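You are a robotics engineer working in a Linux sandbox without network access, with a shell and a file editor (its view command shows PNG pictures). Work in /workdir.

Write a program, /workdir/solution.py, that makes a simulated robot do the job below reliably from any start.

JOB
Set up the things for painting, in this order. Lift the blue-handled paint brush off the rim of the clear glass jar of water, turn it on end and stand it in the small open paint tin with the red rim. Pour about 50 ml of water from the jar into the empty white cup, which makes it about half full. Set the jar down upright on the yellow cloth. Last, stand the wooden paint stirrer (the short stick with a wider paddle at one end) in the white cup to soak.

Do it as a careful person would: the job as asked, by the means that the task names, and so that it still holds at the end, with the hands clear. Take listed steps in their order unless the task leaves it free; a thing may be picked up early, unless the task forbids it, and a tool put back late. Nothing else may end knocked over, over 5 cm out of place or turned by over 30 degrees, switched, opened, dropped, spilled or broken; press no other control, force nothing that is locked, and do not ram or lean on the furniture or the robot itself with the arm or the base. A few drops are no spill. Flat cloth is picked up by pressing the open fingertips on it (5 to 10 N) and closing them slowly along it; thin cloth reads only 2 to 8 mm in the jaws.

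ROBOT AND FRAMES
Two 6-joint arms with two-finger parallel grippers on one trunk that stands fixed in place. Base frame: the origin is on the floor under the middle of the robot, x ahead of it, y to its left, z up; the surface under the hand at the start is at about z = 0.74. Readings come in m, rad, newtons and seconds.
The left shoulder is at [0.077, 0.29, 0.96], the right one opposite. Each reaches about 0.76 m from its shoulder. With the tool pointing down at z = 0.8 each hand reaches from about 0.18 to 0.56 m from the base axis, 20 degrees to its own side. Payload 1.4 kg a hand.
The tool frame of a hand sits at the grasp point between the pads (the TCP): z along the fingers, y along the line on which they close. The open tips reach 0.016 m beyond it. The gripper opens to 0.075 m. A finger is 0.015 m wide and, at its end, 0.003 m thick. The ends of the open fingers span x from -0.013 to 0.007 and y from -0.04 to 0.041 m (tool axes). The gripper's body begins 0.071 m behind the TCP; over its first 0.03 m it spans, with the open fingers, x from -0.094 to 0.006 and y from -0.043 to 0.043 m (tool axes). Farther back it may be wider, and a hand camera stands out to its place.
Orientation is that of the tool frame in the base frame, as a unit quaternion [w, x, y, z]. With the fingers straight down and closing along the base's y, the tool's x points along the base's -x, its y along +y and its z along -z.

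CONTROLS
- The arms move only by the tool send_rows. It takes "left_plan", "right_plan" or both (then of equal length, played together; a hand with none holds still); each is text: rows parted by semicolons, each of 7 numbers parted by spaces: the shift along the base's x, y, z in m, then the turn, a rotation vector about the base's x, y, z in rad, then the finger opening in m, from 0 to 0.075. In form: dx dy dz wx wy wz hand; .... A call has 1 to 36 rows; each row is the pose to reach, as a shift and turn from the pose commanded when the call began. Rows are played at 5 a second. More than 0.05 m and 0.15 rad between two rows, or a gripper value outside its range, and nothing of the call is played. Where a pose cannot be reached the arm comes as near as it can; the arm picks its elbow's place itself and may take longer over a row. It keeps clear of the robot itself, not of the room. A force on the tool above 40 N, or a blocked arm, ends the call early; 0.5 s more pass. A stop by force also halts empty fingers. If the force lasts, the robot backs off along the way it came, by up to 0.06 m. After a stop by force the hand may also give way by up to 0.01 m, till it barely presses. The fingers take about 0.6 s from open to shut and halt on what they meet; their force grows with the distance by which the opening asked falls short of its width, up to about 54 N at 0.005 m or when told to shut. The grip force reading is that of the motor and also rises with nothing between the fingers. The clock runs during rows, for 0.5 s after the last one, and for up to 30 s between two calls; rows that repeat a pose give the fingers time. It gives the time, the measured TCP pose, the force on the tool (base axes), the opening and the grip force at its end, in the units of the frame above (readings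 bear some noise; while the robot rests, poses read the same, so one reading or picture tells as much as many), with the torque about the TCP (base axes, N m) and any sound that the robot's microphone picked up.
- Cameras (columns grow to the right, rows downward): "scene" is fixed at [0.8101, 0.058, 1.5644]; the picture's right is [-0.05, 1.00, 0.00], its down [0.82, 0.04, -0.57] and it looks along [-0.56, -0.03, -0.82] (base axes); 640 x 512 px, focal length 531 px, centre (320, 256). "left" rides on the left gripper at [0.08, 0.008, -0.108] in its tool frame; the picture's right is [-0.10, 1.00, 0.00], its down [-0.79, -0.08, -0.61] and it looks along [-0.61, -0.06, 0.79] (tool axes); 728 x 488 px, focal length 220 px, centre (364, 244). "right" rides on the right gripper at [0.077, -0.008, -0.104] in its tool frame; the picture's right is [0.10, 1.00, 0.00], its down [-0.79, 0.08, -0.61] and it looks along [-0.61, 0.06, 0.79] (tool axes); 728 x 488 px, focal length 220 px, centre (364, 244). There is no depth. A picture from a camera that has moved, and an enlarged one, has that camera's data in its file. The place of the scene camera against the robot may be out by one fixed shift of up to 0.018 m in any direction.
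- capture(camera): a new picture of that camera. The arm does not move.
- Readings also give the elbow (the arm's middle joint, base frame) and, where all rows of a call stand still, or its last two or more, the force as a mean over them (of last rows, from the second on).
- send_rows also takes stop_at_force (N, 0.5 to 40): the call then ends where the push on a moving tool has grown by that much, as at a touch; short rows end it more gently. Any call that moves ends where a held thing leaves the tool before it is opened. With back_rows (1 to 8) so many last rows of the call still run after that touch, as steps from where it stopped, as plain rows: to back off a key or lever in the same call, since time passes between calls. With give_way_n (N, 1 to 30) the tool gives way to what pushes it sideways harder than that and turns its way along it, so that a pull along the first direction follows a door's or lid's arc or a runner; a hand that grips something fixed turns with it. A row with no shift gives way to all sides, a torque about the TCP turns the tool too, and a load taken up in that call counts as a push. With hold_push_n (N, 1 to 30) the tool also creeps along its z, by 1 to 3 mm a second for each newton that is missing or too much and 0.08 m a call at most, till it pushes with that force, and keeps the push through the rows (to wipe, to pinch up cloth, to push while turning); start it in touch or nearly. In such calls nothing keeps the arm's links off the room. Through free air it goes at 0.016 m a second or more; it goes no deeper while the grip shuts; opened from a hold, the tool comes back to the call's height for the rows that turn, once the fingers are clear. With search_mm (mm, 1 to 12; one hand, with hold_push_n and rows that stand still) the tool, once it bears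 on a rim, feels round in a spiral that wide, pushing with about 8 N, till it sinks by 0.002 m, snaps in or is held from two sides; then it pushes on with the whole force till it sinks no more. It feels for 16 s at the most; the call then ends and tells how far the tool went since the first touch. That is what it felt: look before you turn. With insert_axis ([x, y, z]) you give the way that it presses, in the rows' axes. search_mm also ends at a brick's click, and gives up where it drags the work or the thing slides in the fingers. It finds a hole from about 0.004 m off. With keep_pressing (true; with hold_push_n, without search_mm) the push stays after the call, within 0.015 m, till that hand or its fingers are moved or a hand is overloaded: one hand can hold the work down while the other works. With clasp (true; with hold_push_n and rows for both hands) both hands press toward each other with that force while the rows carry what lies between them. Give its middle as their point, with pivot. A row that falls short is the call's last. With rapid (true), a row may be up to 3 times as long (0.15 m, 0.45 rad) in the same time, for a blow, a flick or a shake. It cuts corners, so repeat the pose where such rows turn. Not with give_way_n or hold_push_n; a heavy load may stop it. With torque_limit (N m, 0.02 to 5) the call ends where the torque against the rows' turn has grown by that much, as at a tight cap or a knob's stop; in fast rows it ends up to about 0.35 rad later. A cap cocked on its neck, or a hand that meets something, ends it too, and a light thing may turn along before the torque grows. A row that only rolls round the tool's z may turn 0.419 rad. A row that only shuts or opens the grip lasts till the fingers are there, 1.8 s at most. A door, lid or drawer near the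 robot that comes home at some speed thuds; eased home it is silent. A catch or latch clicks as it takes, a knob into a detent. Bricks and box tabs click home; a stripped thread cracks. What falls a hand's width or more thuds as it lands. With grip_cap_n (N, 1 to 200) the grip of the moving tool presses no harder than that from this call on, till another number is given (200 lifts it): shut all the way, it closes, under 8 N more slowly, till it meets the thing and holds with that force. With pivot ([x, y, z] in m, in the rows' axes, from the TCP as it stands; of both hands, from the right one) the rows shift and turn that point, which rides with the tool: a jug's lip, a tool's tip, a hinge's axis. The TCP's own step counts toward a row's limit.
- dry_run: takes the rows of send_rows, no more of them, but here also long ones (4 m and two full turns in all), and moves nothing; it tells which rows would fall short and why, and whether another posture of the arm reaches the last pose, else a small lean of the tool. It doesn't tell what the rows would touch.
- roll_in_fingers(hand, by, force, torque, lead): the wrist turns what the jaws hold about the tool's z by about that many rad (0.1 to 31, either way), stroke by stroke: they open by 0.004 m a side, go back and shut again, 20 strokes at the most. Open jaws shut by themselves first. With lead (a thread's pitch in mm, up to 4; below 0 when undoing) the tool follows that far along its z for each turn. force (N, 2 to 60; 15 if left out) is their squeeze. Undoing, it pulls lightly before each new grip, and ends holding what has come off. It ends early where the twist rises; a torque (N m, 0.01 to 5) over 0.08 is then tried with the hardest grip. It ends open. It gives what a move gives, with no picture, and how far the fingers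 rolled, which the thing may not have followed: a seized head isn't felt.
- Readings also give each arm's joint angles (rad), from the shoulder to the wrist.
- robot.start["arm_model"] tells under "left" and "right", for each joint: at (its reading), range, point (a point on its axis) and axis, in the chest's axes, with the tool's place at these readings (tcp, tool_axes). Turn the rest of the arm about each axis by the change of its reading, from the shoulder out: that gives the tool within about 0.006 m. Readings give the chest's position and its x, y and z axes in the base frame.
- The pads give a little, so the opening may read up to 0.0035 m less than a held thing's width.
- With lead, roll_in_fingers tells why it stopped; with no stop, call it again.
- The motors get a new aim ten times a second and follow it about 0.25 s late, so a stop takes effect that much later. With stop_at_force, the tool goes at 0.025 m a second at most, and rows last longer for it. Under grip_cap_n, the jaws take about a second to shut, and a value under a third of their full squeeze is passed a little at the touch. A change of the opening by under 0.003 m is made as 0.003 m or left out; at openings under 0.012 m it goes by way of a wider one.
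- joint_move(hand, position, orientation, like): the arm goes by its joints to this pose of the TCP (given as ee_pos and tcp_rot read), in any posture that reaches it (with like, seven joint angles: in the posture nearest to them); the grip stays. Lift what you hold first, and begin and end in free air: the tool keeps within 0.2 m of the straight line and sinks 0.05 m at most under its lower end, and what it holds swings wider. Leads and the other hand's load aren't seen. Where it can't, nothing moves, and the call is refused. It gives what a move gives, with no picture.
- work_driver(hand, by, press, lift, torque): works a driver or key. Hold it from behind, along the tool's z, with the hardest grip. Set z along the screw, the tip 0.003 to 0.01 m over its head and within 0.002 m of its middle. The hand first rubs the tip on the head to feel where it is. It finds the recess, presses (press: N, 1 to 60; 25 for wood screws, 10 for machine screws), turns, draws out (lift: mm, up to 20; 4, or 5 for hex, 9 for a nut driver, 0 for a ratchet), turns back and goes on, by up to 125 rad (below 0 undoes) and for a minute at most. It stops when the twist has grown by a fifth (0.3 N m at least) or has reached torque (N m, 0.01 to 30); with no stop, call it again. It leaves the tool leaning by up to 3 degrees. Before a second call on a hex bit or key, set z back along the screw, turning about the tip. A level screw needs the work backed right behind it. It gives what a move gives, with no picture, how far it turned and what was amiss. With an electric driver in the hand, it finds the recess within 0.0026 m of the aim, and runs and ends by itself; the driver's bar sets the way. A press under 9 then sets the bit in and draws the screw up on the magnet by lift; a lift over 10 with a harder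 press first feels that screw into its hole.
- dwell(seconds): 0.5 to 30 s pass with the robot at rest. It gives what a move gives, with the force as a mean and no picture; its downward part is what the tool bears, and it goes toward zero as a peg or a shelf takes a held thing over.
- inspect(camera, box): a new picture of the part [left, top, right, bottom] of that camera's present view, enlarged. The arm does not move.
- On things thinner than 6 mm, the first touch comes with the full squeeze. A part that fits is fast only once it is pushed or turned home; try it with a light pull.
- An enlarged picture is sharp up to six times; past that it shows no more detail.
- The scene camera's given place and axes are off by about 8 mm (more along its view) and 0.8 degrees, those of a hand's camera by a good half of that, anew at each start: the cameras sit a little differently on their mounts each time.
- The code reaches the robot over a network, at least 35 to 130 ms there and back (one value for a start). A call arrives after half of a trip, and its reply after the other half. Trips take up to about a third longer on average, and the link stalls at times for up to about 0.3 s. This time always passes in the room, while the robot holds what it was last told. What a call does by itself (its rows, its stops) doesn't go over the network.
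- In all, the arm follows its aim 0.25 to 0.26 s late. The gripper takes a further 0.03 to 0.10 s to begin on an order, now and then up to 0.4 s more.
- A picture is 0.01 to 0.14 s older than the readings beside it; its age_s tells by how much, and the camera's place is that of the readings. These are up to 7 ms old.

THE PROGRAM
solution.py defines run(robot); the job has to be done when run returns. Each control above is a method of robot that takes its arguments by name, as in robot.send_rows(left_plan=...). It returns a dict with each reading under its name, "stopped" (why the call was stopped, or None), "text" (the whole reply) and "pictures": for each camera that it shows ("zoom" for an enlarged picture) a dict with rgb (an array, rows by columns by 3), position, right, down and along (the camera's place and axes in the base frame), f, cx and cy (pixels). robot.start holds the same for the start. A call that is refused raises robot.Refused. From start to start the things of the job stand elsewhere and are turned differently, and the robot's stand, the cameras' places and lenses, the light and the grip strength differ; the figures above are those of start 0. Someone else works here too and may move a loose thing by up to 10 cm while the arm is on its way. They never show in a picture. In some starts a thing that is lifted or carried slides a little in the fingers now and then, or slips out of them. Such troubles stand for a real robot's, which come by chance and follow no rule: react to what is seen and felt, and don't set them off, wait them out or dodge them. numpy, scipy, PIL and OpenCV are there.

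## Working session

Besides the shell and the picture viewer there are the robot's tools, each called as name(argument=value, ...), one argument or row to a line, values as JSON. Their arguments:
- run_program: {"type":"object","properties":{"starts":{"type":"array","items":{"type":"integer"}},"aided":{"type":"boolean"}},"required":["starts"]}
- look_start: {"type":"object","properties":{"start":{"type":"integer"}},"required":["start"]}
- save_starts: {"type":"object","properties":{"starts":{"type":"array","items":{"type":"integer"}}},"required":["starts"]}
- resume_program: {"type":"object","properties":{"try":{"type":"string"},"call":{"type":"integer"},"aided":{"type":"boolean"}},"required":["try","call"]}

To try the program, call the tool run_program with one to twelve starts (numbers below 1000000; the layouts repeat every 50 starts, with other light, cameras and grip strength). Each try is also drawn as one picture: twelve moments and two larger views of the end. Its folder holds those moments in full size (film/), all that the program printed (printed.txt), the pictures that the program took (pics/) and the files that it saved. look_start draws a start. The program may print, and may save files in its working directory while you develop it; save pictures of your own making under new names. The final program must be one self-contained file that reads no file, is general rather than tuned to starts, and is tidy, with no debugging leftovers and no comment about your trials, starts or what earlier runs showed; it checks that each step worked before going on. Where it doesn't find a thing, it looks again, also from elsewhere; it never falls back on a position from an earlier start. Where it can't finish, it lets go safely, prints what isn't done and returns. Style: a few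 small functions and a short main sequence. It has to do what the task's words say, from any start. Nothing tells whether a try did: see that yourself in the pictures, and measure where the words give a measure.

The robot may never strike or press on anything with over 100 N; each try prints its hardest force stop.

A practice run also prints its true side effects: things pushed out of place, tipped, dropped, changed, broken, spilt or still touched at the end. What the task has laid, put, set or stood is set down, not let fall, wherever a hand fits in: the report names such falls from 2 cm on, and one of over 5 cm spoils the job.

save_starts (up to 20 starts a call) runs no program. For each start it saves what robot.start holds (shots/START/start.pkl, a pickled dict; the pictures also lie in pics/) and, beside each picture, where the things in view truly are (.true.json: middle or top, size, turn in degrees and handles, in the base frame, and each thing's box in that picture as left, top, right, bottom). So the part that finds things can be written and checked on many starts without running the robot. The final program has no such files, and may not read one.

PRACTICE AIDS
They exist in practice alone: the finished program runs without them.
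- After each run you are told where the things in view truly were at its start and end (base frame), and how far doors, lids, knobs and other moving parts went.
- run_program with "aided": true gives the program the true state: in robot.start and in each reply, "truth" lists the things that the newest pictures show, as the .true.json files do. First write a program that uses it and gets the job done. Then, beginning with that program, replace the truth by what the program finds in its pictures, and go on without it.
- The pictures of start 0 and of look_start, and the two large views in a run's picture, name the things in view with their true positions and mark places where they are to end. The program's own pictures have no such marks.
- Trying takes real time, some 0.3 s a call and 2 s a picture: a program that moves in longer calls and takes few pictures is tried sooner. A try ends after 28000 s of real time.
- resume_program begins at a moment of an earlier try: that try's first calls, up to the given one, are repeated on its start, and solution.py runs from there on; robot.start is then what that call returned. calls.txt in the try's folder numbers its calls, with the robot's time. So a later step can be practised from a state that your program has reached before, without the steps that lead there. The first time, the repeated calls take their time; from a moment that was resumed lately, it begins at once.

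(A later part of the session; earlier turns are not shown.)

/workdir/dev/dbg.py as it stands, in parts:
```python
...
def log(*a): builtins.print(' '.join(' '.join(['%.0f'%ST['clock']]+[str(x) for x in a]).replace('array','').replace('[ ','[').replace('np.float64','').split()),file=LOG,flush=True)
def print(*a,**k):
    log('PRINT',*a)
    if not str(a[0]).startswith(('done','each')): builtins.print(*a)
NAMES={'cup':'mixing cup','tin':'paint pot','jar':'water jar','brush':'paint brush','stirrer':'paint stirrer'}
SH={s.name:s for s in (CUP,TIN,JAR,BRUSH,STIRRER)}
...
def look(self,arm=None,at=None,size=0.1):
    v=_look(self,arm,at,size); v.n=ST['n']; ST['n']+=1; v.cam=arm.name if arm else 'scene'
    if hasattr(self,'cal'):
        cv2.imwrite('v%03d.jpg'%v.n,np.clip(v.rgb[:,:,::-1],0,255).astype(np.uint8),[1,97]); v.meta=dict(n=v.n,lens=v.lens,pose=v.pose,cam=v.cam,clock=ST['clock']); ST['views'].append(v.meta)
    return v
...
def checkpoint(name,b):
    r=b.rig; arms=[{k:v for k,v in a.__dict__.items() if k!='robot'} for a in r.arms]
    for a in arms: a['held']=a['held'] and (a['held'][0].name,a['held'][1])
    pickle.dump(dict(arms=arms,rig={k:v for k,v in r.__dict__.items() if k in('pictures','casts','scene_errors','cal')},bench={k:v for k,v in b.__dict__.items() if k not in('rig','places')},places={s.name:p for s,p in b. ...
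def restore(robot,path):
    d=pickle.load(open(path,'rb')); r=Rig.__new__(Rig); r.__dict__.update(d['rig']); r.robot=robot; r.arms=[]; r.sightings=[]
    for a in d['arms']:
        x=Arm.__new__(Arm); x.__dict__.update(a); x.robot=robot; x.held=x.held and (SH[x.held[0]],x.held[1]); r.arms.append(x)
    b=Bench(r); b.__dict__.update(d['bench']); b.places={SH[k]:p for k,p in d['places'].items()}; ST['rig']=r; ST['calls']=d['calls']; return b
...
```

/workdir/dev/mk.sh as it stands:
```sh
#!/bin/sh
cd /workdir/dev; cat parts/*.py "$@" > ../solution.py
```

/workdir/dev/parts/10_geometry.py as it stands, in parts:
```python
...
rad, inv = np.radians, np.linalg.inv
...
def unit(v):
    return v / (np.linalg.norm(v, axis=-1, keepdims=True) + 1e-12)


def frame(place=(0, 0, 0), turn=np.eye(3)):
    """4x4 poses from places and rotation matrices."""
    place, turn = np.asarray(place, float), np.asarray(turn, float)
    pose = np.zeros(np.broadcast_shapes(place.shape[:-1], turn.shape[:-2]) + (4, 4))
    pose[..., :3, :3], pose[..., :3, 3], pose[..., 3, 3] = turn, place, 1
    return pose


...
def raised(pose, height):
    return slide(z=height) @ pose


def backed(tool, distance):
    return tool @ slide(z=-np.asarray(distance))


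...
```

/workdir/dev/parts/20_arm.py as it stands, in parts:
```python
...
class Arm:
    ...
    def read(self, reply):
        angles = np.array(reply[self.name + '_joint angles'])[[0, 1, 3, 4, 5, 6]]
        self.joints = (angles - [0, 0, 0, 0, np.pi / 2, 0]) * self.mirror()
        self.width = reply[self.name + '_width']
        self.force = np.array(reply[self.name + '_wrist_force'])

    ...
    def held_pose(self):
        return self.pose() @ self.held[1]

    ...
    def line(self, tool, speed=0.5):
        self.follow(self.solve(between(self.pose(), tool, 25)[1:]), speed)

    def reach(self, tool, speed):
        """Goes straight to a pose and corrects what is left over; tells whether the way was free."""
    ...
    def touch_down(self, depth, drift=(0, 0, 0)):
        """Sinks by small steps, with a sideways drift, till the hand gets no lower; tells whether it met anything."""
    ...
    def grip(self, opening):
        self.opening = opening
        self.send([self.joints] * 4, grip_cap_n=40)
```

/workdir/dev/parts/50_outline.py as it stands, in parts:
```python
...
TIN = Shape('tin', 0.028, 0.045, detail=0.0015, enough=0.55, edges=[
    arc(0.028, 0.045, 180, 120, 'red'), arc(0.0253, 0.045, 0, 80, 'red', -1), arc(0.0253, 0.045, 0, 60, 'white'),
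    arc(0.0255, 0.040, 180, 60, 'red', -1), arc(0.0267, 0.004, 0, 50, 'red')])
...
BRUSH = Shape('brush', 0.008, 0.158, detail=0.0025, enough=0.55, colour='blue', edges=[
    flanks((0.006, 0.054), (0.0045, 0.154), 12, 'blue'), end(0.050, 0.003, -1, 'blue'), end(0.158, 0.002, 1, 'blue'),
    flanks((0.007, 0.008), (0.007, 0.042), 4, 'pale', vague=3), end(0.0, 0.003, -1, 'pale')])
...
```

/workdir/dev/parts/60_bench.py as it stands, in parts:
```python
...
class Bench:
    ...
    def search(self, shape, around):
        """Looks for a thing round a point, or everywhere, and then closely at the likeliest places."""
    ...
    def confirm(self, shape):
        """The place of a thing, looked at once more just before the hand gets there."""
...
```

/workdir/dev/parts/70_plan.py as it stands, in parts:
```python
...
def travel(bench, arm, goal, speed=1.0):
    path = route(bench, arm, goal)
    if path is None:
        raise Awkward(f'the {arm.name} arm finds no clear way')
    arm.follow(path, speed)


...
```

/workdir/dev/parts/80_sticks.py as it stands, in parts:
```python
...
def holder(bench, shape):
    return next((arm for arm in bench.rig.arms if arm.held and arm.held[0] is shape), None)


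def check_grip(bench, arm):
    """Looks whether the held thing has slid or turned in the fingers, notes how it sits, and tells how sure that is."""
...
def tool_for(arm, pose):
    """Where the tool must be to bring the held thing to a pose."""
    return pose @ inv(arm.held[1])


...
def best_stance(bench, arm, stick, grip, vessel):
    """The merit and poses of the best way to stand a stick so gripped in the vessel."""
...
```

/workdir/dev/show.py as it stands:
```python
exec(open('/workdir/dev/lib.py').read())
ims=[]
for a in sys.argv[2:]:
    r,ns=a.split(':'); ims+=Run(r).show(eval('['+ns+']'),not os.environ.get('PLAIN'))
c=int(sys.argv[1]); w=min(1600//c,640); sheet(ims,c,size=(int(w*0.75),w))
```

View /workdir/dev/m0.png

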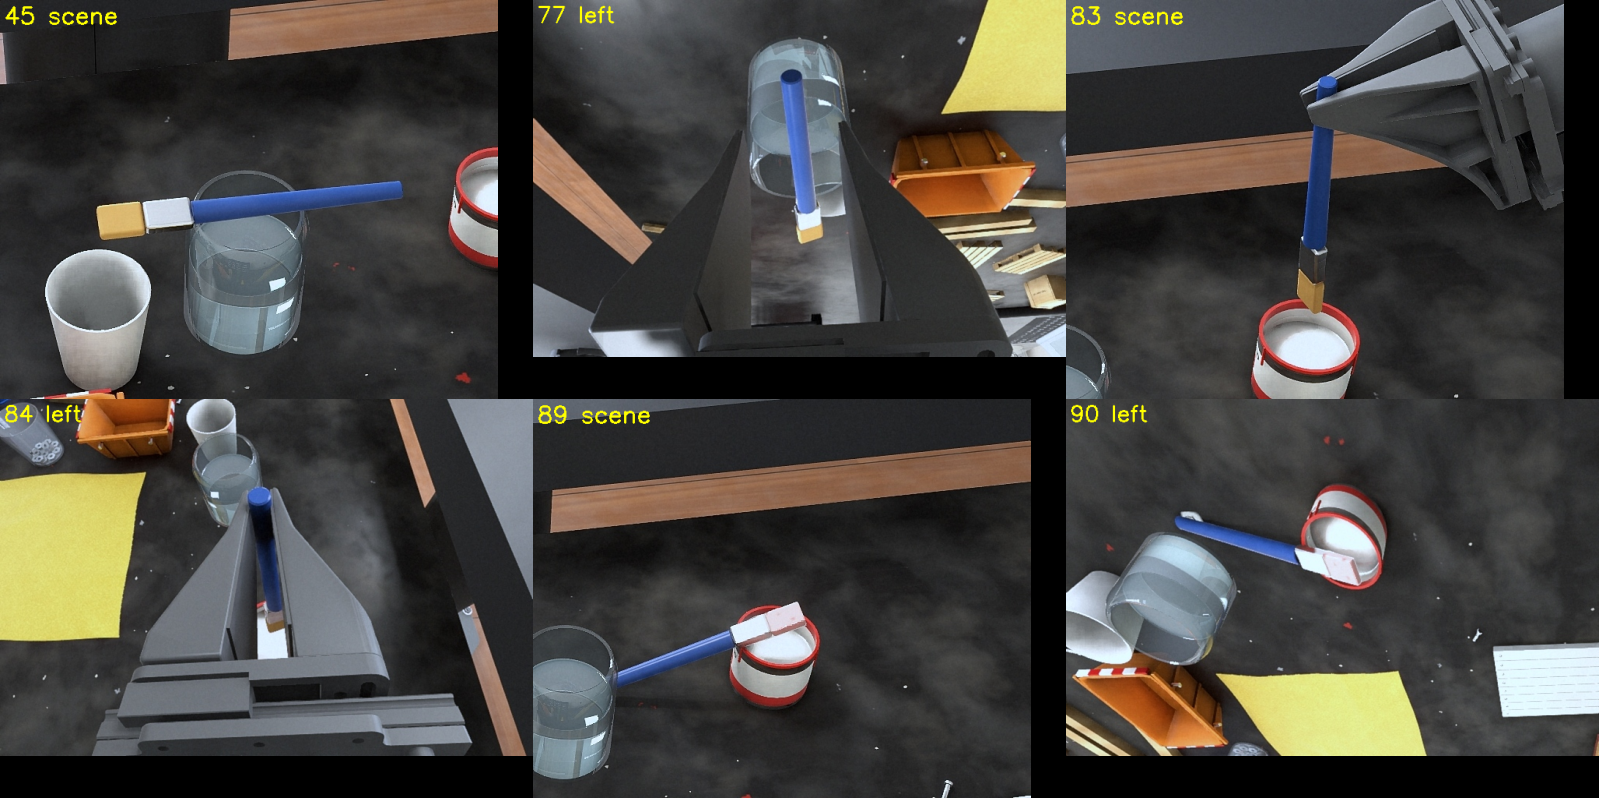

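```bash
cd /workdir/dev; cat > x_rel.py <<'E'


def tell(b,tag,pic=False):
    v=b.rig.look(None,b.places[TIN][:3,3]+0.07*Z,0.2) if pic else b.rig.robot.capture(camera='scene')
    t,p=ST['truth']['paint brush'],ST['truth']['paint pot']
    log('T',tag,'v%d'%v.n if pic else '',(np.array(t['centre'])-p['centre'])*1e3,90-t['tilt'],'yaw',t['yaw'],t['foot_top_z'],'pot',p['centre'],p['tilt']); return t['tilt']
def experiment(robot):
    b=restore(robot,'/workdir/runs/027_start70/ck106.pkl'); arm=holder(b,BRUSH); stick=BRUSH; vessel=TIN
    planned=b.places[TIN]; value,poses=best_stance(b,arm,*arm.held,vessel)
    travel(b,arm,tool_for(arm,raised(poses[0],0.01))); poses=inv(planned)@poses
    for pose in poses[:2]:
        check_grip(b,arm); arm.reach(tool_for(arm,b.confirm(vessel)@pose),0.3)
    checkpoint('rim',b)
    down,leaning=b.places[vessel]@poses[2:4]
    log('lean dir',leaning[:3,2]*100,'tool y',arm.pose()[:3,1]*100,'tool z',arm.pose()[:3,2]*100)
    arm.line(tool_for(arm,down),0.25); tell(b,'down',1)
    arm.line(tool_for(arm,leaning),0.2); tell(b,'leaning',1)
    log('est foot',(arm.held_pose()[:3,3]-b.places[TIN][:3,3])*1e3)
    arm.touch_down(0.05,0.15*unit(leaning[:3,2]*(X+Y))); tell(b,'floor',1)
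    log('est foot',(arm.held_pose()[:3,3]-b.places[TIN][:3,3])*1e3)
    arm.grip(arm.width+0.008); arm.held=None; tell(b,'open16',1); robot.dwell(seconds=3); tell(b,'open16 later')
    arm.grip(0.034); tell(b,'open34',1); robot.dwell(seconds=3); tell(b,'open34 later')
    arm.line(backed(arm.pose(),0.07),0.4); tell(b,'back',1); robot.dwell(seconds=10); tell(b,'back later',1)
E
./mk.sh dbg.py x_rel.py
```

```text
(no output)
```

resume_program(
  try="027_start70",
  call=106,
  aided=true,
)

```text
start 70: the program ran to its end; ended at 196 s after 35 calls; force stops 0; side effects: none; picture: runs/028_start70/film.png
truly, at the start (base frame, m): paint brush middle [0.356, 0.021, 0.83], turned -90.0 degrees; paint pot middle [0.322, 0.175, 0.763], turned -33.0 degrees; water jar middle [0.355, 0.02, 0.782], turned -90.0 degrees; mixing cup middle [0.374, -0.061, 0.77], turned 81.0 degrees; yellow duster middle [0.573, 0.056, 0.74], its own corners [[0.473, 0.16, 0.741], [0.467, -0.038, 0.741], [0.666, -0.044, 0.742], [0.672, 0.153, 0.741]], 100% lying open; paint stirrer middle [0.214, -0.222, 0.744], turned 151.0 degrees; model skip middle [0.48, -0.095, 0.763], turned 0.0 degrees; model timber middle [0.535, -0.238, 0.747], turned -85.0 degrees; model timber middle [0.56, -0.175, 0.747], turned -104.0 degrees; spare wheel middle [0.47, -0.345, 0.751], turned -90.0 degrees; spare floor panel middle [0.495, 0.35, 0.744], turned -90.0 degrees; model timber middle [0.55, -0.26, 0.747], turned -86.0 degrees; cup of nuts middle [0.605, -0.085, 0.77], turned -90.0 degrees; model pallet middle [0.575, -0.355, 0.745], turned -99.0 degrees
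truly, at the end (base frame, m): paint brush middle [0.331, 0.118, 0.802], turned 102.0 degrees; paint pot middle [0.32, 0.17, 0.763], turned -32.0 degrees; water jar middle [0.355, 0.02, 0.782], turned -90.0 degrees; mixing cup middle [0.374, -0.061, 0.77], turned 81.0 degrees; yellow duster middle [0.573, 0.056, 0.74], its own corners [[0.473, 0.16, 0.741], [0.467, -0.038, 0.741], [0.666, -0.044, 0.742], [0.672, 0.153, 0.741]], 100% lying open; paint stirrer middle [0.214, -0.222, 0.744], turned 151.0 degrees; spare floor panel middle [0.495, 0.35, 0.744], turned -90.0 degrees; model skip middle [0.48, -0.095, 0.763], turned 0.0 degrees; far cab door middle [0.349, -0.645, 0.899], turned to 0.0 degrees (shut 0.0, open 80.0); spare wheel middle [0.47, -0.345, 0.751], turned -90.0 degrees; sanding block middle [0.63, 0.415, 0.753], turned -2.0 degrees; green battery middle [0.48, -0.45, 0.75], turned -86.0 degrees; plywood bracket blank middle [0.575, 0.505, 0.742], turned -103.0 degrees; loading ramp middle [0.47, 0.577, 0.746], turned -90.0 degrees; cup of nuts middle [0.605, -0.085, 0.77], turned -90.0 degrees; model timber middle [0.535, -0.238, 0.747], turned -85.0 degrees
truly, parts that move: far cab door turns from 0 (shut) to 80 (open) degrees: 0 at the start, 0 to 0 on the way, 0 at the end
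```

```bash
cd /workdir/dev; cut -c1-200 ../runs/028_start70/log.txt | grep -v "fit "; PLAIN=1 python3 show.py 4 '028_start70:8,9,10,11,12,13,14'
```

```text
158 travel #108 ('left', ([ 6.8, 9.4, 131.3, 49.6, 63.1, -75.1])) (14s)
160 reach #113 (np.True_, 'left', ([-0.5, 0.2, -1.1]), 'w8.3', ([-2.6, -2.7, 0.5])) (2s)
164 reach #119 (np.True_, 'left', ([-0.5, -0.2, -1.3]), 'w8.3', ([-1.8, -2. , 0.7])) (5s)
164 CHECKPOINT rim 119 176MB
164 lean dir [-0. -8.7 99.6] tool y [-100. 0.9 0.1] tool z [-0.9 -90.5 -42.4]
166 T down v8 [-4. -4. 74.] 6 yaw 86.0 [0.757, 0.916] pot [0.322, 0.175, 0.763] 0
168 T leaning v9 [-2. -23. 70.] 6 yaw 86.0 [0.754, 0.913] pot [0.321, 0.173, 0.763] 0
168 est foot [ 1.1 -20.7 13.7]
173 touch_down #128 (True, ([322. , 155.5, 743.5]), ([2.7, 2.5, 1.3])) (43s)
173 T floor v10 [ 2. -21. 60.] 6 yaw 81.0 [0.744, 0.903] pot [0.32, 0.17, 0.763] 0
173 est foot [ 4.5 -23.6 3.5]
174 grip #130 w16.2 (6s)
174 T open16 v11 [ 2. -22. 60.] 7 yaw 83.0 [0.744, 0.903] pot [0.32, 0.17, 0.763] 0
178 T open16 later [ 2. -22. 60.] 7 yaw 82.0 [0.744, 0.903] pot [0.32, 0.17, 0.763] 0
180 grip #134 w34.2 (3s)
180 T open34 v12 [ 7. -26. 59.] 13 yaw 102.0 [0.743, 0.9] pot [0.32, 0.17, 0.763] 0
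183 T open34 later [ 7. -26. 59.] 13 yaw 102.0 [0.743, 0.9] pot [0.32, 0.17, 0.763] 0
186 T back v13 [11. -52. 39.] 69 yaw 102.0 [0.767, 0.836] pot [0.32, 0.17, 0.763] 0
196 T back later v14 [11. -52. 39.] 69 yaw 102.0 [0.767, 0.836] pot [0.32, 0.17, 0.763] 0
196 end 325s 176MB
```

View /workdir/dev/m0.png

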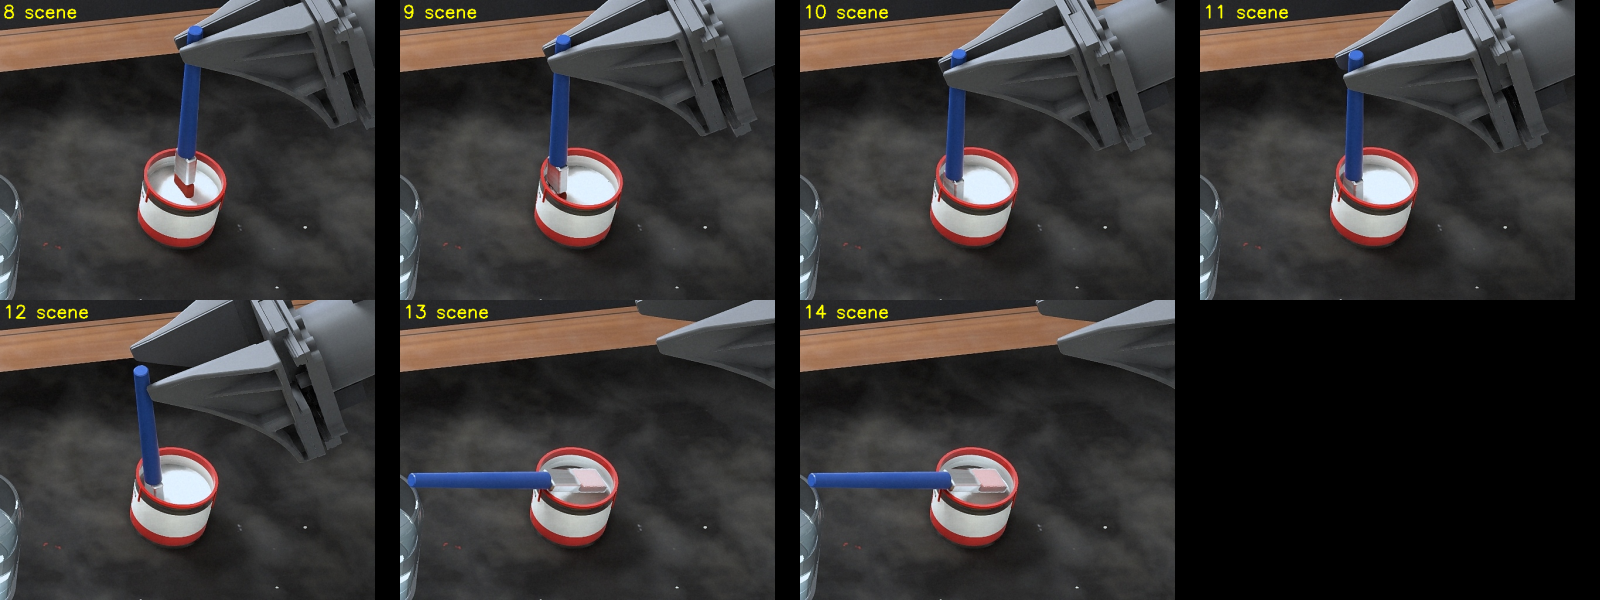

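```bash
cd /workdir/dev; cat > x_rel.py <<'E'


def tell(b,tag,pic=False):
    v=b.rig.look(None,b.places[TIN][:3,3]+0.07*Z,0.2) if pic else b.rig.robot.capture(camera='scene')
    t,p=ST['truth']['paint brush'],ST['truth']['paint pot']
    log('T',tag,'v%d'%v.n if pic else '',(np.array(t['centre'])-p['centre'])*1e3,90-t['tilt'],'yaw',t['yaw'],t['foot_top_z'],'pot',p['centre'],p['tilt']); return t['tilt']
def experiment(robot):
    b=restore(robot,'/workdir/runs/028_start70/ck119.pkl'); arm=holder(b,BRUSH); stick=BRUSH; vessel=TIN
    P=arm.held_pose(); out=unit(P[:3,2]*(X+Y)); side=np.cross(Z,out); c=b.places[TIN][:3,3]
    up=frame(turn=Rotation.from_rotvec(np.cross(P[:3,2],Z)).as_matrix()@P[:3,:3])
    def pose(a,s,z): return frame(c+z*Z,Rotation.from_rotvec(side*rad(a)+out*rad(s)).as_matrix())@up
    for a,s in ((0,0),(2,0),(-2,0),(0,3),(0,-3),(3,0),(-3,0),(0,5),(0,-5),(4,0),(-4,0),(5,0)):
        arm.reach(tool_for(arm,pose(a,s,0.011)),0.2); arm.touch_down(0.03); tell(b,('floor',a,s))
        foot=arm.held_pose()[:3,3]; arm.held=None; arm.grip(0.016); arm.grip(0.03); robot.dwell(seconds=2)
        t=tell(b,('free',a,s),1); b.rig.look(arm,arm.pose()[:3,3],0.1)
        if t<80: break
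        arm.grip(0); arm.held=BRUSH,inv(arm.pose())@frame(foot)@up; arm.line(raised(arm.pose(),0.008),0.2)
E
./mk.sh dbg.py x_rel.py
```

```text
(no output)
```

resume_program(
  try="028_start70",
  call=119,
  aided=true,
)

```text
start 70: the program ran to its end; ended at 361 s after 173 calls; force stops 0; side effects: brush is still touched; picture: runs/029_start70/film.png
truly, at the start (base frame, m): paint brush middle [0.356, 0.021, 0.83], turned -90.0 degrees; paint pot middle [0.322, 0.175, 0.763], turned -33.0 degrees; water jar middle [0.355, 0.02, 0.782], turned -90.0 degrees; mixing cup middle [0.374, -0.061, 0.77], turned 81.0 degrees; yellow duster middle [0.573, 0.056, 0.74], its own corners [[0.473, 0.16, 0.741], [0.467, -0.038, 0.741], [0.666, -0.044, 0.742], [0.672, 0.153, 0.741]], 100% lying open; paint stirrer middle [0.214, -0.222, 0.744], turned 151.0 degrees; model skip middle [0.48, -0.095, 0.763], turned 0.0 degrees; model timber middle [0.535, -0.238, 0.747], turned -85.0 degrees; model timber middle [0.56, -0.175, 0.747], turned -104.0 degrees; spare wheel middle [0.47, -0.345, 0.751], turned -90.0 degrees; spare floor panel middle [0.495, 0.35, 0.744], turned -90.0 degrees; model timber middle [0.55, -0.26, 0.747], turned -86.0 degrees; cup of nuts middle [0.605, -0.085, 0.77], turned -90.0 degrees; model pallet middle [0.575, -0.355, 0.745], turned -99.0 degrees
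truly, at the end (base frame, m): paint brush middle [0.298, 0.192, 0.815], turned -86.0 degrees; paint pot middle [0.302, 0.158, 0.763], turned -37.0 degrees; water jar middle [0.355, 0.02, 0.782], turned -90.0 degrees; mixing cup middle [0.374, -0.061, 0.77], turned 81.0 degrees; yellow duster middle [0.573, 0.056, 0.74], its own corners [[0.473, 0.16, 0.741], [0.467, -0.038, 0.741], [0.666, -0.044, 0.742], [0.672, 0.153, 0.741]], 100% lying open; paint stirrer middle [0.214, -0.222, 0.744], turned 151.0 degrees; spare floor panel middle [0.495, 0.35, 0.744], turned -90.0 degrees; model skip middle [0.48, -0.095, 0.763], turned 0.0 degrees; far cab door middle [0.349, -0.645, 0.899], turned to 0.0 degrees (shut 0.0, open 80.0); spare wheel middle [0.47, -0.345, 0.751], turned -90.0 degrees; sanding block middle [0.63, 0.415, 0.753], turned -2.0 degrees; green battery middle [0.48, -0.45, 0.75], turned -86.0 degrees; cup of nuts middle [0.605, -0.085, 0.77], turned -90.0 degrees; plywood bracket blank middle [0.575, 0.505, 0.742], turned -103.0 degrees; model timber middle [0.535, -0.238, 0.747], turned -85.0 degrees; model truck middle [0.262, -0.857, 0.885], turned -90.0 degrees
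truly, parts that move: far cab door turns from 0 (shut) to 80 (open) degrees: 0 at the start, 0 to 0 on the way, 0 at the end
```

```bash
cd /workdir/dev; cut -c1-200 ../runs/029_start70/log.txt | grep -E " T |touch_down"
```

```text
171 touch_down #124 (True, ([317.5, 175.1, 742.5]), ([0.9, 0.1, 2.1])) (28s)
171 T ('floor', 0, 0) [-3. 1. 60.] 0 yaw 50.0 [0.744, 0.902] pot [0.322, 0.175, 0.763] 0
176 T ('free', 0, 0) v0 [-2. 1. 60.] 0 yaw 102.0 [0.744, 0.902] pot [0.322, 0.175, 0.763] 0
186 touch_down #138 (True, ([319.5, 176.8, 742.2]), ([1.2, 1. , 2.5])) (35s)
186 T ('floor', 2, 0) [-4. 0. 60.] 2 yaw 102.0 [0.744, 0.902] pot [0.322, 0.175, 0.763] 0
192 T ('free', 2, 0) v2 [-5. 2. 60.] 0 yaw -74.0 [0.744, 0.902] pot [0.322, 0.175, 0.763] 0
204 touch_down #155 (True, ([324.8, 179.4, 741.8]), ([-0.1, 1.1, 3.1])) (32s)
204 T ('floor', -2, 0) [-2. 8. 60.] -3 yaw -66.0 [0.744, 0.902] pot [0.322, 0.175, 0.763] 0
210 T ('free', -2, 0) v4 [-8. 34. 52.] -31 yaw -77.0 [0.744, 0.886] pot [0.322, 0.175, 0.763] 0
221 touch_down #170 (True, ([315.7, 177.2, 742. ]), ([0.4, -0.6, 3.2])) (25s)
221 T ('floor', 0, 3) [-10. 29. 49.] -33 yaw -83.0 [0.742, 0.882] pot [0.316, 0.177, 0.763] 0
227 T ('free', 0, 3) v6 [-15. 29. 47.] -35 yaw -75.0 [0.742, 0.879] pot [0.316, 0.177, 0.763] 0
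239 touch_down #185 (True, ([315.5, 176.2, 741.4]), ([0.8, -0.4, 0.6])) (32s)
239 T ('floor', 0, -3) [-4. 32. 48.] -34 yaw -88.0 [0.742, 0.88] pot [0.309, 0.172, 0.763] 0
244 T ('free', 0, -3) v8 [-10. 31. 45.] -38 yaw -79.0 [0.742, 0.874] pot [0.309, 0.172, 0.763] 0
254 touch_down #198 (True, ([321. , 181.3, 742.4]), ([-0.9, -0.5, 3.4])) (21s)
254 T ('floor', 3, 0) [1. 33. 47.] -36 yaw -87.0 [0.742, 0.878] pot [0.306, 0.17, 0.763] 0
259 T ('free', 3, 0) v10 [-4. 33. 44.] -40 yaw -80.0 [0.742, 0.871] pot [0.306, 0.17, 0.763] 0
270 touch_down #213 (True, ([318.1, 178. , 742.6]), ([-0.8, -0.9, 4.6])) (32s)
270 T ('floor', -3, 0) [-1. 36. 43.] -44 yaw -89.0 [0.744, 0.867] pot [0.307, 0.166, 0.763] 1
276 T ('free', -3, 0) v12 [0. 34. 42.] -42 yaw -88.0 [0.742, 0.868] pot [0.306, 0.166, 0.763] 0
287 touch_down #227 (True, ([319.6, 179.8, 746. ]), ([-0.6, -2.4, 3.6])) (22s)
287 T ('floor', 0, 5) [-6. 35. 43.] -42 yaw -82.0 [0.744, 0.869] pot [0.306, 0.167, 0.763] 0
293 T ('free', 0, 5) v14 [-3. 33. 42.] -42 yaw -84.0 [0.742, 0.868] pot [0.306, 0.167, 0.763] 0
304 touch_down #242 (True, ([319. , 179.6, 744.3]), ([-2.3, -2. , 5.3])) (24s)
304 T ('floor', 0, -5) [1. 34. 43.] -41 yaw -88.0 [0.742, 0.869] pot [0.305, 0.166, 0.763] 0
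310 T ('free', 0, -5) v16 [0. 34. 42.] -42 yaw -88.0 [0.742, 0.868] pot [0.305, 0.166, 0.763] 0
319 touch_down #255 (True, ([320.4, 177.7, 745.1]), ([1.8, 3.2, -2.3])) (24s)
319 T ('floor', 4, 0) [1. 33. 45.] -39 yaw -87.0 [0.742, 0.873] pot [0.306, 0.163, 0.763] 0
325 T ('free', 4, 0) v18 [0. 35. 42.] -42 yaw -87.0 [0.742, 0.868] pot [0.306, 0.163, 0.763] 0
336 touch_down #270 (True, ([319.7, 177.4, 746.4]), ([1.9, 1.1, 4.2])) (21s)
336 T ('floor', -4, 0) [0. 38. 41.] -47 yaw -87.0 [0.746, 0.864] pot [0.305, 0.164, 0.764] 4
342 T ('free', -4, 0) v20 [-1. 34. 42.] -42 yaw -88.0 [0.743, 0.868] pot [0.305, 0.163, 0.763] 0
352 touch_down #284 (True, ([319.9, 178.2, 743.6]), ([-0.1, -2.3, 5. ])) (18s)
352 T ('floor', 5, 0) [-3. 34. 42.] -42 yaw -87.0 [0.742, 0.868] pot [0.304, 0.158, 0.763] 0
358 T ('free', 5, 0) v22 [-2. 34. 42.] -42 yaw -88.0 [0.742, 0.868] pot [0.304, 0.158, 0.763] 0
```

```bash
cd /workdir/runs; python3 - <<'E'
import glob,re
for f in sorted(glob.glob('02[0-7]_*/log.txt')):
    L=open(f).read().split('\n'); out=[]; st=0; last=None
    for l in L:
        if 'holding brush' in l: st=1
        m=re.search(r'fit brush v(\d+).* tilt (\d+) err \[(.*)\] (\d+) (\S+)$',l)
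        if m and st==1: 
            if m.group(1)!=last: out.append('hand %s/%s'%(m.group(2),90-int(m.group(4))))
            last=m.group(1)
        if 'touch_down' in l and st==1: st=2
        if m and st==2: out.append('after %s/%s'%(m.group(2),90-int(m.group(4)))); break
    if out: print(f[:-8],out)
E
```

```text
022_start2 ['hand 6/7', 'hand 5/6', 'after 3/0']
022_start3 ['hand 6/6', 'hand 5/6', 'after 3/0']
022_start4 ['hand 6/6', 'hand 5/5', 'after 4/0']
022_start6 ['hand 6/7', 'hand 5/6', 'after 9/7']
022_start7 ['hand 6/7', 'hand 5/6', 'after 8/8']
022_start9 ['hand 6/6', 'hand 5/6', 'after 10/9']
025_start61 ['hand 5/6', 'hand 5/5', 'after 7/6']
025_start63 ['hand 6/6', 'hand 5/6', 'after 7/8']
025_start68 ['hand 5/6', 'hand 5/6', 'after 9/7']
026_start3 ['hand 6/7', 'hand 5/6', 'after 8/7']
026_start60 ['hand 6/6', 'hand 5/5', 'after 45/-42']
026_start62 ['hand 6/7', 'hand 5/6', 'after 46/69']
026_start64 ['hand 6/7', 'hand 5/6', 'after 9/8']
026_start65 ['hand 6/6', 'hand 5/6', 'after 5/8']
026_start66 ['hand 5/6', 'hand 5/6', 'after 9/6']
027_start66 ['hand 6/6', 'hand 5/6', 'after 9/8']
027_start69 ['hand 5/6', 'hand 5/6', 'after 11/11']
027_start70 ['hand 6/6', 'hand 5/6', 'after 52/67']
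027_start71 ['hand 6/6', 'hand 5/5', 'after 7/6']
027_start72 ['hand 6/6', 'hand 5/6', 'after 9/8']
027_start73 ['hand 5/6', 'hand 5/6', 'after 6/7']
027_start74 ['hand 6/4', 'hand 5/4', 'after 3/5']
```

```bash
cd /workdir/dev; sed -i 's/for a,s in ((0,0).*/for a,s in ((0,3),(0,-3),(3,0),(0,5),(0,-5),(4,0),(-1,0),(5,0),(-2,0),(6,0),(-3,0),(7,0)):/; s/if t<80: break/if abs(t-90)>8: break/; s/; b.rig.look(arm,arm.pose()\[:3,3\],0.1)//' x_rel.py; ./mk.sh dbg.py x_rel.py; PLAIN=1 python3 show.py 3 '029_start70:0,1,2,3,4,5'
```

```text
(no output)
```

View /workdir/dev/m0.png

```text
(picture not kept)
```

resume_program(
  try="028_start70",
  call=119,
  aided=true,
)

```text
start 70: the program ran to its end; ended at 210 s after 39 calls; force stops 0; side effects: none; picture: runs/030_start70/film.png
truly, at the start (base frame, m): paint brush middle [0.356, 0.021, 0.83], turned -90.0 degrees; paint pot middle [0.322, 0.175, 0.763], turned -33.0 degrees; water jar middle [0.355, 0.02, 0.782], turned -90.0 degrees; mixing cup middle [0.374, -0.061, 0.77], turned 81.0 degrees; yellow duster middle [0.573, 0.056, 0.74], its own corners [[0.473, 0.16, 0.741], [0.467, -0.038, 0.741], [0.666, -0.044, 0.742], [0.672, 0.153, 0.741]], 100% lying open; paint stirrer middle [0.214, -0.222, 0.744], turned 151.0 degrees; model skip middle [0.48, -0.095, 0.763], turned 0.0 degrees; model timber middle [0.535, -0.238, 0.747], turned -85.0 degrees; model timber middle [0.56, -0.175, 0.747], turned -104.0 degrees; spare wheel middle [0.47, -0.345, 0.751], turned -90.0 degrees; spare floor panel middle [0.495, 0.35, 0.744], turned -90.0 degrees; model timber middle [0.55, -0.26, 0.747], turned -86.0 degrees; cup of nuts middle [0.605, -0.085, 0.77], turned -90.0 degrees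; model pallet middle [0.575, -0.355, 0.745], turned -99.0 degrees
truly, at the end (base frame, m): paint brush middle [0.33, 0.134, 0.807], turned 101.0 degrees; paint pot middle [0.322, 0.175, 0.763], turned -33.0 degrees; water jar middle [0.355, 0.02, 0.782], turned -90.0 degrees; mixing cup middle [0.374, -0.061, 0.77], turned 81.0 degrees; yellow duster middle [0.573, 0.056, 0.74], its own corners [[0.473, 0.16, 0.741], [0.467, -0.038, 0.741], [0.666, -0.044, 0.742], [0.672, 0.153, 0.741]], 100% lying open; paint stirrer middle [0.214, -0.222, 0.744], turned 151.0 degrees; spare floor panel middle [0.495, 0.35, 0.744], turned -90.0 degrees; model skip middle [0.48, -0.095, 0.763], turned 0.0 degrees; far cab door middle [0.349, -0.645, 0.899], turned to 0.0 degrees (shut 0.0, open 80.0); spare wheel middle [0.47, -0.345, 0.751], turned -90.0 degrees; cup of nuts middle [0.605, -0.085, 0.77], turned -90.0 degrees; sanding block middle [0.63, 0.415, 0.753], turned -2.0 degrees; green battery middle [0.48, -0.45, 0.75], turned -86.0 degrees; plywood bracket blank middle [0.575, 0.505, 0.742], turned -103.0 degrees; model timber middle [0.535, -0.238, 0.747], turned -85.0 degrees; tail light board middle [0.725, 0.07, 0.747], turned -90.0 degrees
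truly, parts that move: far cab door turns from 0 (shut) to 80 (open) degrees: 0 at the start, 0 to 0 on the way, 0 at the end
```

```bash
cd /workdir/dev; cut -c1-200 ../runs/030_start70/log.txt | grep -E " T |touch_down"; ls ../runs | tail -3
```

```text
171 touch_down #124 (True, ([320.6, 175.9, 743.2]), ([0.6, 1.8, 3.2])) (25s)
171 T ('floor', 0, 3) [-5. 2. 60.] 0 yaw 9.0 [0.744, 0.903] pot [0.322, 0.175, 0.763] 0
176 T ('free', 0, 3) v0 [0. 3. 60.] 0 yaw -4.0 [0.744, 0.902] pot [0.322, 0.175, 0.763] 0
188 touch_down #139 (True, ([321.7, 176.4, 742.3]), ([-1.5, -0.9, 4.3])) (28s)
188 T ('floor', 0, -3) [-3. 1. 60.] 0 yaw 29.0 [0.744, 0.902] pot [0.322, 0.175, 0.763] 0
194 T ('free', 0, -3) v1 [-1. 2. 60.] 0 yaw 87.0 [0.744, 0.902] pot [0.322, 0.175, 0.763] 0
204 touch_down #153 (True, ([318.1, 177.8, 741.6]), ([-2.3, -1.4, 2.5])) (27s)
204 T ('floor', 3, 0) [-6. 0. 60.] 3 yaw 91.0 [0.744, 0.902] pot [0.322, 0.175, 0.763] 0
210 T ('free', 3, 0) v2 [ 8. -41. 44.] 51 yaw 101.0 [0.753, 0.862] pot [0.322, 0.175, 0.763] 0
028_start70
029_start70
030_start70
```

```bash
cd /workdir/runs; cut -c1-170 027_start70/log.txt | sed -n '81,400p' | grep -v "fit tin" | awk '/fit brush/{ if ($4==last) next; last=$4 } {print}' | head -70; grep -c . 027_start70/calls.txt; sed -n '126,134p' 027_start70/calls.txt | cut -c1-100; for r in 022_start2 022_start3 022_start4; do grep "fit brush" $r/log.txt | tail -1 | cut -c1-200; done
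```

```text
201 fit brush v120 0.78/1.8 (s93/5 l58/10 r74/3) d [-21.4 4. -42.5] 25 tilt 68 err [-5.1 -39.4 -17.8] 23 0.738
201 fit brush v123 0.53/2.0 (s69/8 l13/10 r56/2) d [-11.2 -27.6 -0. ] 7 tilt 90 err [-9.3 11.1 -5. ] 23 0.738
201 fit brush v126 0.36/2.3 (s86/6 l2/10 r3/7) d [2.4 -0.9 0. ] 1 tilt 90 err [-36.7 32.6 -29. ] 23 0.738
201 best_stick_grasp #173 ((0.014), 'right', ([55.6, 45.6, 88.3, 30.7, -7.2, -57.5])) (0s)
215 travel #174 ('right', ([53.8, 33.4, 90.6, 40.4, -7.7, -59.5])) (5s)
215 fit brush v129 0.47/2.5 (s70/8 l16/10 r33/6) d [4.9 -9.2 0.5] 1 tilt 87 err [-6.7 10.8 0.2] 23 0.738
215 PRINT the brush is not where it was; trying again
215 fit brush v135 0.47/2.5 (s69/8 l15/10 r34/6) d [5.4 -9.2 0.5] 1 tilt 87 err [-6.7 10.7 0.2] 23 0.738
215 fit brush v141 0.50/2.0 (s70/8 l3/6 r38/6) d [-2.5 -2. 0. ] 1 tilt 90 err [-9.7 11.3 -5. ] 23 0.738
215 fit brush v144 0.46/2.4 (s66/8 l14/10 r36/6) d [-8.5 -40.5 0. ] 7 tilt 90 err [-9.7 10.1 -5. ] 23 0.738
215 fit brush v147 0.48/1.9 (s31/7 l14/8 r89/5) d [-15.3 22.5 0. ] 6 tilt 90 err [-3.1 -14.2 -5. ] 23 0.738
215 best_stick_grasp #195 ((-0.046), 'right', ([57.9, 50.9, 81.2, 36.7, 1.3, -35. ])) (0s)
229 travel #196 ('right', ([60.2, 27.3, 107.5, 20.4, 5.3, -32.5])) (5s)
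229 fit brush v150 0.78/2.5 (s83/8 l96/7 r71/10) d [5.6 0.1 -0.3] 4 tilt 111 err [-4.7 4.9 0.5] 23 0.738
233 reach #202 (np.True_, 'right', ([0.4, 1.9, 0.3]), 'w34.2', ([-2.3, -3.2, -0.2])) (6s)
233 fit brush v153 0.76/2.3 (s83/8 l94/6 r68/10) d [1.1 0. -0.1] 0 tilt 111 err [-4.2 4.9 0.5] 23 0.738
238 reach #208 (np.True_, 'right', ([-0.3, 1.3, -0.5]), 'w34.2', ([-1.6, -2.9, 1.6])) (7s)
240 grip #209 w9.2 (5s)
242 CHECKPOINT holding brush 210 374MB
242 pick_up #210 None (38s)
260 travel #213 ('right', ([52.4, 71.8, 37.3, 60.5, 16.8, -44.1])) (28s)
260 fit brush v156 0.84/1.3 (s80/8 l72/3 r95/3) d [1.6 -0.1 -1.3] 0 tilt 90 err [-3.4 6.8 -1.5] 5 0.779
263 reach #217 (np.True_, 'right', ([0.4, 1.6, -0.1]), 'w9.2', ([-1.4, -2.6, 2.6])) (4s)
265 touch_down #219 (True, ([431.3, 193.7, 751.9]), ([-4.7, -5.2, 4.1])) (3s)
267 touch_down #221 (True, ([432.8, 194.1, 752. ]), ([-4.5, -7. , 4.6])) (3s)
268 grip #222 w17.1 (2s)
270 grip #223 w34.0 (2s)
272 PRINT the brush had to be laid where it is easier to take; trying again
272 fit brush v162 0.86/2.5 (s87/10 l87/5 r84/10) d [-7.5 0.1 -0. ] 5 tilt 90 err [-4.8 6. 0.5] 14 0.736
272 best_stick_grasp #230 ((0.006), 'right', ([38.9, 63.8, 59.4, 42.7, -23.8, -57.3])) (0s)
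278 travel #231 ('right', ([44.7, 51.5, 67.2, 36.9, -17.4, -53.3])) (5s)
278 fit brush v165 0.85/3.0 (s85/10 l90/10 r83/10) d [-1.1 3.5 -0. ] 0 tilt 90 err [-6.1 9.4 0.5] 14 0.736
280 reach #235 (np.True_, 'right', ([0.7, 1. , 0.7]), 'w34.2', ([-7. , -8.2, 0.9])) (3s)
280 fit brush v168 0.85/2.9 (s87/10 l94/9 r81/10) d [1. -1.5 0. ] 0 tilt 90 err [-5.6 7.8 0.5] 14 0.736
283 reach #239 (np.True_, 'right', ([-0.5, 0.6, -1.3]), 'w34.2', ([-4.8, -4.7, 1.8])) (3s)
285 grip #240 w20.2 (2s)
287 touch_down #242 (True, ([434.1, 143. , 760.5]), ([1.4, 3.1, 3.6])) (2s)
289 grip #244 w15.0 (2s)
291 CHECKPOINT holding brush 245 374MB
291 pick_up #245 None (30s)
294 travel #246 ('right', ([42.7, 63.4, 53. , 35. , -2.4, -28.4])) (5s)
294 fit brush v171 0.77/2.3 (s78/7 l71/8 r79/7) d [0.7 -2.3 -1. ] 0 tilt 90 err [-5.2 9.2 -0.8] 12 0.773
299 reach #251 (np.True_, 'right', ([-1.3, -0.6, -1.4]), 'w15.0', ([-3.5, -2. , 1.4])) (6s)
302 touch_down #254 (True, ([507.6, 151.9, 750. ]), ([-2.4, -1.6, 1.2])) (5s)
305 touch_down #257 (True, ([508.5, 154.5, 747.6]), ([0.8, -0.1, 1.7])) (12s)
306 grip #258 w23.0 (4s)
308 grip #259 w33.9 (8s)
310 PRINT the brush had to be laid where it is easier to take; trying again
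310 fit brush v177 0.72/3.0 (s74/10 l77/10 r68/10) d [-8. -1.2 -0.1] 3 tilt 91 err [-5.2 7.6 -2.9] 14 0.738
310 best_stick_grasp #266 ((-0.011), 'right', ([46.9, 74.6, 38.5, 53.1, 15.6, -29.3])) (0s)
310 PRINT stopping: no hand can get at the brush not done: stand the brush in the tin not done: pour 50 ml of water into the cup not done: set the jar on the cloth not do
317 CHECKPOINT step 267 374MB
317 persist #267 None (7s)
317 end 742s 374MB
267
126 172.8 s send_rows
127 174.2 s send_rows
128 175.8 s send_rows
129 177.9 s send_rows
130 184.0 s send_rows
131 184.1 s inspect
132 184.2 s inspect
133 184.6 s inspect
134 184.6 s inspect
388 fit brush v188 0.73/2.0 (s75/10 l67/10) d [-3.2 1.5 -4.7] 2 tilt 3 err [3.3 6. -4.9] 90 0.744
186 fit brush v95 0.73/2.0 (s72/10 l75/10) d [0.2 0.5 4. ] 3 tilt 3 err [1.6 1.2 3.9] 90 0.744
370 fit brush v199 0.71/2.0 (s83/10 l48/10) d [7. 4.8 0.2] 5 tilt 6 err [8.8 1.4 -0.2] 90 0.744
```

```bash
cd /workdir/dev; cat w12.py | head -50; cat fake.py | head -80; cat ed.py
```

```text
exec(open('/workdir/dev/lib.py').read())
def restore(path):
    d=pickle.load(open(path,'rb')); r=Rig.__new__(Rig); r.__dict__.update(d['rig']); r.robot=None; r.arms=[]; r.sightings=[]
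    for a in d['arms']:
        x=Arm.__new__(Arm); x.__dict__.update(a); x.held=x.held and (SH[x.held[0]],x.held[1]); r.arms.append(x)
    b=Bench(r); b.__dict__.update(d['bench']); b.places={SH[k]:p for k,p in d['places'].items()}; return b
def plan_img(b):
    im=np.dstack([np.clip(b.clutter*8000,0,160).astype(np.uint8)]*3); im[b.clutter==0]=(0,0,200)
    for s,p in b.places.items():
        for q in apply(p,s.skin): i,j=cell_of(q); cv2.circle(im,(int(j),int(i)),1,(0,255,0),-1)
    return im
if __name__=='__main__':
    C=sorted(glob.glob('/workdir/runs/026_start66/ck*.pkl'),key=lambda f:int(f.split('ck')[-1][:-4]))
    b=restore(C[2]); b.cloth=restore(C[3]).cloth; arm,g=best_jar_grasp(b); print(arm.name,np.degrees(arm.solve(g)))
    im=plan_img(b)
    for d in np.arange(0.08,-0.01,-0.01):
        t=backed(g,d); c,r=placed((t,hand_balls(OPEN))); print('%.2f'%d,'merit %.0f'%(merit(b,arm,t[None],OPEN,spare=[JAR])[0]*1e3),'cam',c[31]*1e3,(b.distance(c[31],[JAR])-r[31])*1e3)
        i,j=cell_of(c[31]); cv2.circle(im,(int(j),int(i)),int(r[31]/CELL),(255,255,0),1)
    print(truth(16)['model skip'])
    cv2.imwrite('m0.png',cv2.resize(im[80:420,150:620],None,fx=2,fy=2))
# offline planner test on the saved layouts
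exec(open('/workdir/dev/lib.py').read())
class R: pass
def world(s):
    r=R(); r.start=pickle.load(open(f'/workdir/shots/{s}/start.pkl','rb')); rig=Rig(r); T=truth(s); b=Bench(rig)
    for a in rig.arms:
        a.joints=PARK*a.mirror()
        def follow(path,speed=1,a=a):
            assert np.isfinite(path).all(); a.joints=path[-1]; a.last=path
        a.follow=follow
    for sh in (CUP,TIN,JAR): b.places[sh]=frame(T[NAMES[sh.name]]['centre'][:2]+[BENCH])
    c=T['paint brush']; b.places[BRUSH]=lying(BRUSH,c['centre'],rad(c['yaw']))
    c=T['paint stirrer']; b.places[STIRRER]=lying(STIRRER,c['centre'],rad(c['yaw']))
    if b.places[BRUSH][1,2]<0: b.places[BRUSH]=lying(BRUSH,T['paint brush']['centre'],rad(T['paint brush']['yaw']+180))
    near=np.full(PLAN.shape[:2],1.0)
    for n,t in T.items():
        if n not in NAMES.values() and 'size' in t:
            L=apply(inv(frame(t['centre'])@spin(2,rad(t['yaw']))),PLAN); near=np.minimum(near,np.hypot(*[np.maximum(abs(L[...,k])-t['size'][k]/2,0) for k in(0,1)]))
    b.clutter=near
    c=T['yellow duster']['centre']; P=PLAN[::10,::10]; ins=0.1-np.linalg.norm((P-c)[...,:2],axis=-1); b.cloth=P[ins>.048],ins[ins>.048]
    return b
def go(b,a,goal):
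    travel(b,a,goal); return room(b,a,a.last,a.opening,a.held).min()*1e3
def stick(b,st,ve):
    pre=''; val,a,g=best_stick_grasp(b,st,ve)
    if val<0.008:
        a,g,rest=best_shift(b,st); a.opening=0.034; pre='SHIFT(%.0f)%s %.0f '%(val*1e3,a.name[0],merit(b,a,approach(g),0.034,spare=[st]).min()*1e3); go(b,a,backed(g,0.08)); a.held=st,inv(g)@b.places.pop(st); a.joints=a.solve(raised(g,0.04))
        pre+='(%.0f) '%go(b,a,tool_for(a,raised(rest,0.04))); a.held=None; b.places[st]=rest; go(b,a,a.links(PARK*a.mirror())[-1]); val,a,g=best_stick_grasp(b,st,ve)
    a.opening=0.034; m=merit(b,a,approach(g),0.034,spare=[st]).min()
    r1=go(b,a,backed(g,0.08)); a.held=st,inv(g)@b.places.pop(st); a.joints=a.solve(raised(g,0.04))
    v,P=best_stance(b,a,*a.held,ve); r2=go(b,a,tool_for(a,raised(P[0],0.01))); t=tool_for(a,P[-1]); a.joints=a.solve(backed(t,0.07)); a.held=None
    b.places[st]=P[-1]; r3=go(b,a,a.links(PARK*a.mirror())[-1])
    return pre+f"{a.name[0]} r{np.degrees(np.arcsin(g[2,1])):.0f} sl{np.degrees(np.arccos(-g[2,2])):.0f} {m*1e3:.0f}/{v*1e3:.0f} ({min(r1,r2,r3):.0f})"
def jar(b):
    a,g=best_jar_grasp(b); a.opening=OPEN; m=merit(b,a,approach(g),OPEN,spare=[JAR]).min(); hd=np.degrees(np.arctan2(g[1,2],g[0,2]))
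    r1=go(b,a,backed(g,0.08)); a.held=JAR,inv(g)@b.places.pop(JAR); a.joints=a.solve(raised(g,0.04))
    v,h=best_pour(b,a,a.held[1],a.pose()); r2=go(b,a,tool_for(a,pouring(b.places[CUP],h,0)))
    w,p=best_on_cloth(b,a,a.held[1],a.pose()); r3=go(b,a,tool_for(a,raised(p,0.04))); a.joints=a.solve(backed(tool_for(a,p),0.07)); a.held=None; b.places[JAR]=p
    r4=go(b,a,a.links(PARK*a.mirror())[-1])
    return f"{a.name[0]} dn{np.degrees(np.arcsin(-g[2,2])):.0f}{'f' if g[2,0]>0 else ''} hd{hd:.0f},{np.degrees(h[0]):.0f},{np.degrees(h[1]):.0f} {m*1e3:.0f}/{v*1e3:.0f}/{w*1e3:.0f} ({min(r1,r2,r3,r4):.0f})"
if __name__=='__main__':
  for s in eval(sys.argv[1]):
    t=time.time(); out=[]
    try:
        b=world(s); out.append(stick(b,BRUSH,TIN)); out.append(jar(b))
        p=b.places[STIRRER]; out.append(stick(b,STIRRER,CUP))
        m=frame(STIRRER.middle(p)); b.places[STIRRER]=m@spin(2,np.pi)@inv(m)@p; out.append(stick(b,STIRRER,CUP))
    except (Trouble,Retry,KeyError) as e: out.append('!! '+repr(e))
    print(s,' | '.join(out),'%.0fs'%(time.time()-t),flush=True)
def sub(f,a,b):
    f='/workdir/dev/parts/'+f; s=open(f).read(); assert s.count(a)==1,(f,s.count(a),a); open(f,'w').write(s.replace(a,b))
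def cut(f,a,b,new):
    f='/workdir/dev/parts/'+f; s=open(f).read(); i=s.index(a); j=s.index(b,i+1) if b else len(s); open(f,'w').write(s[:i]+new+s[j:])
```

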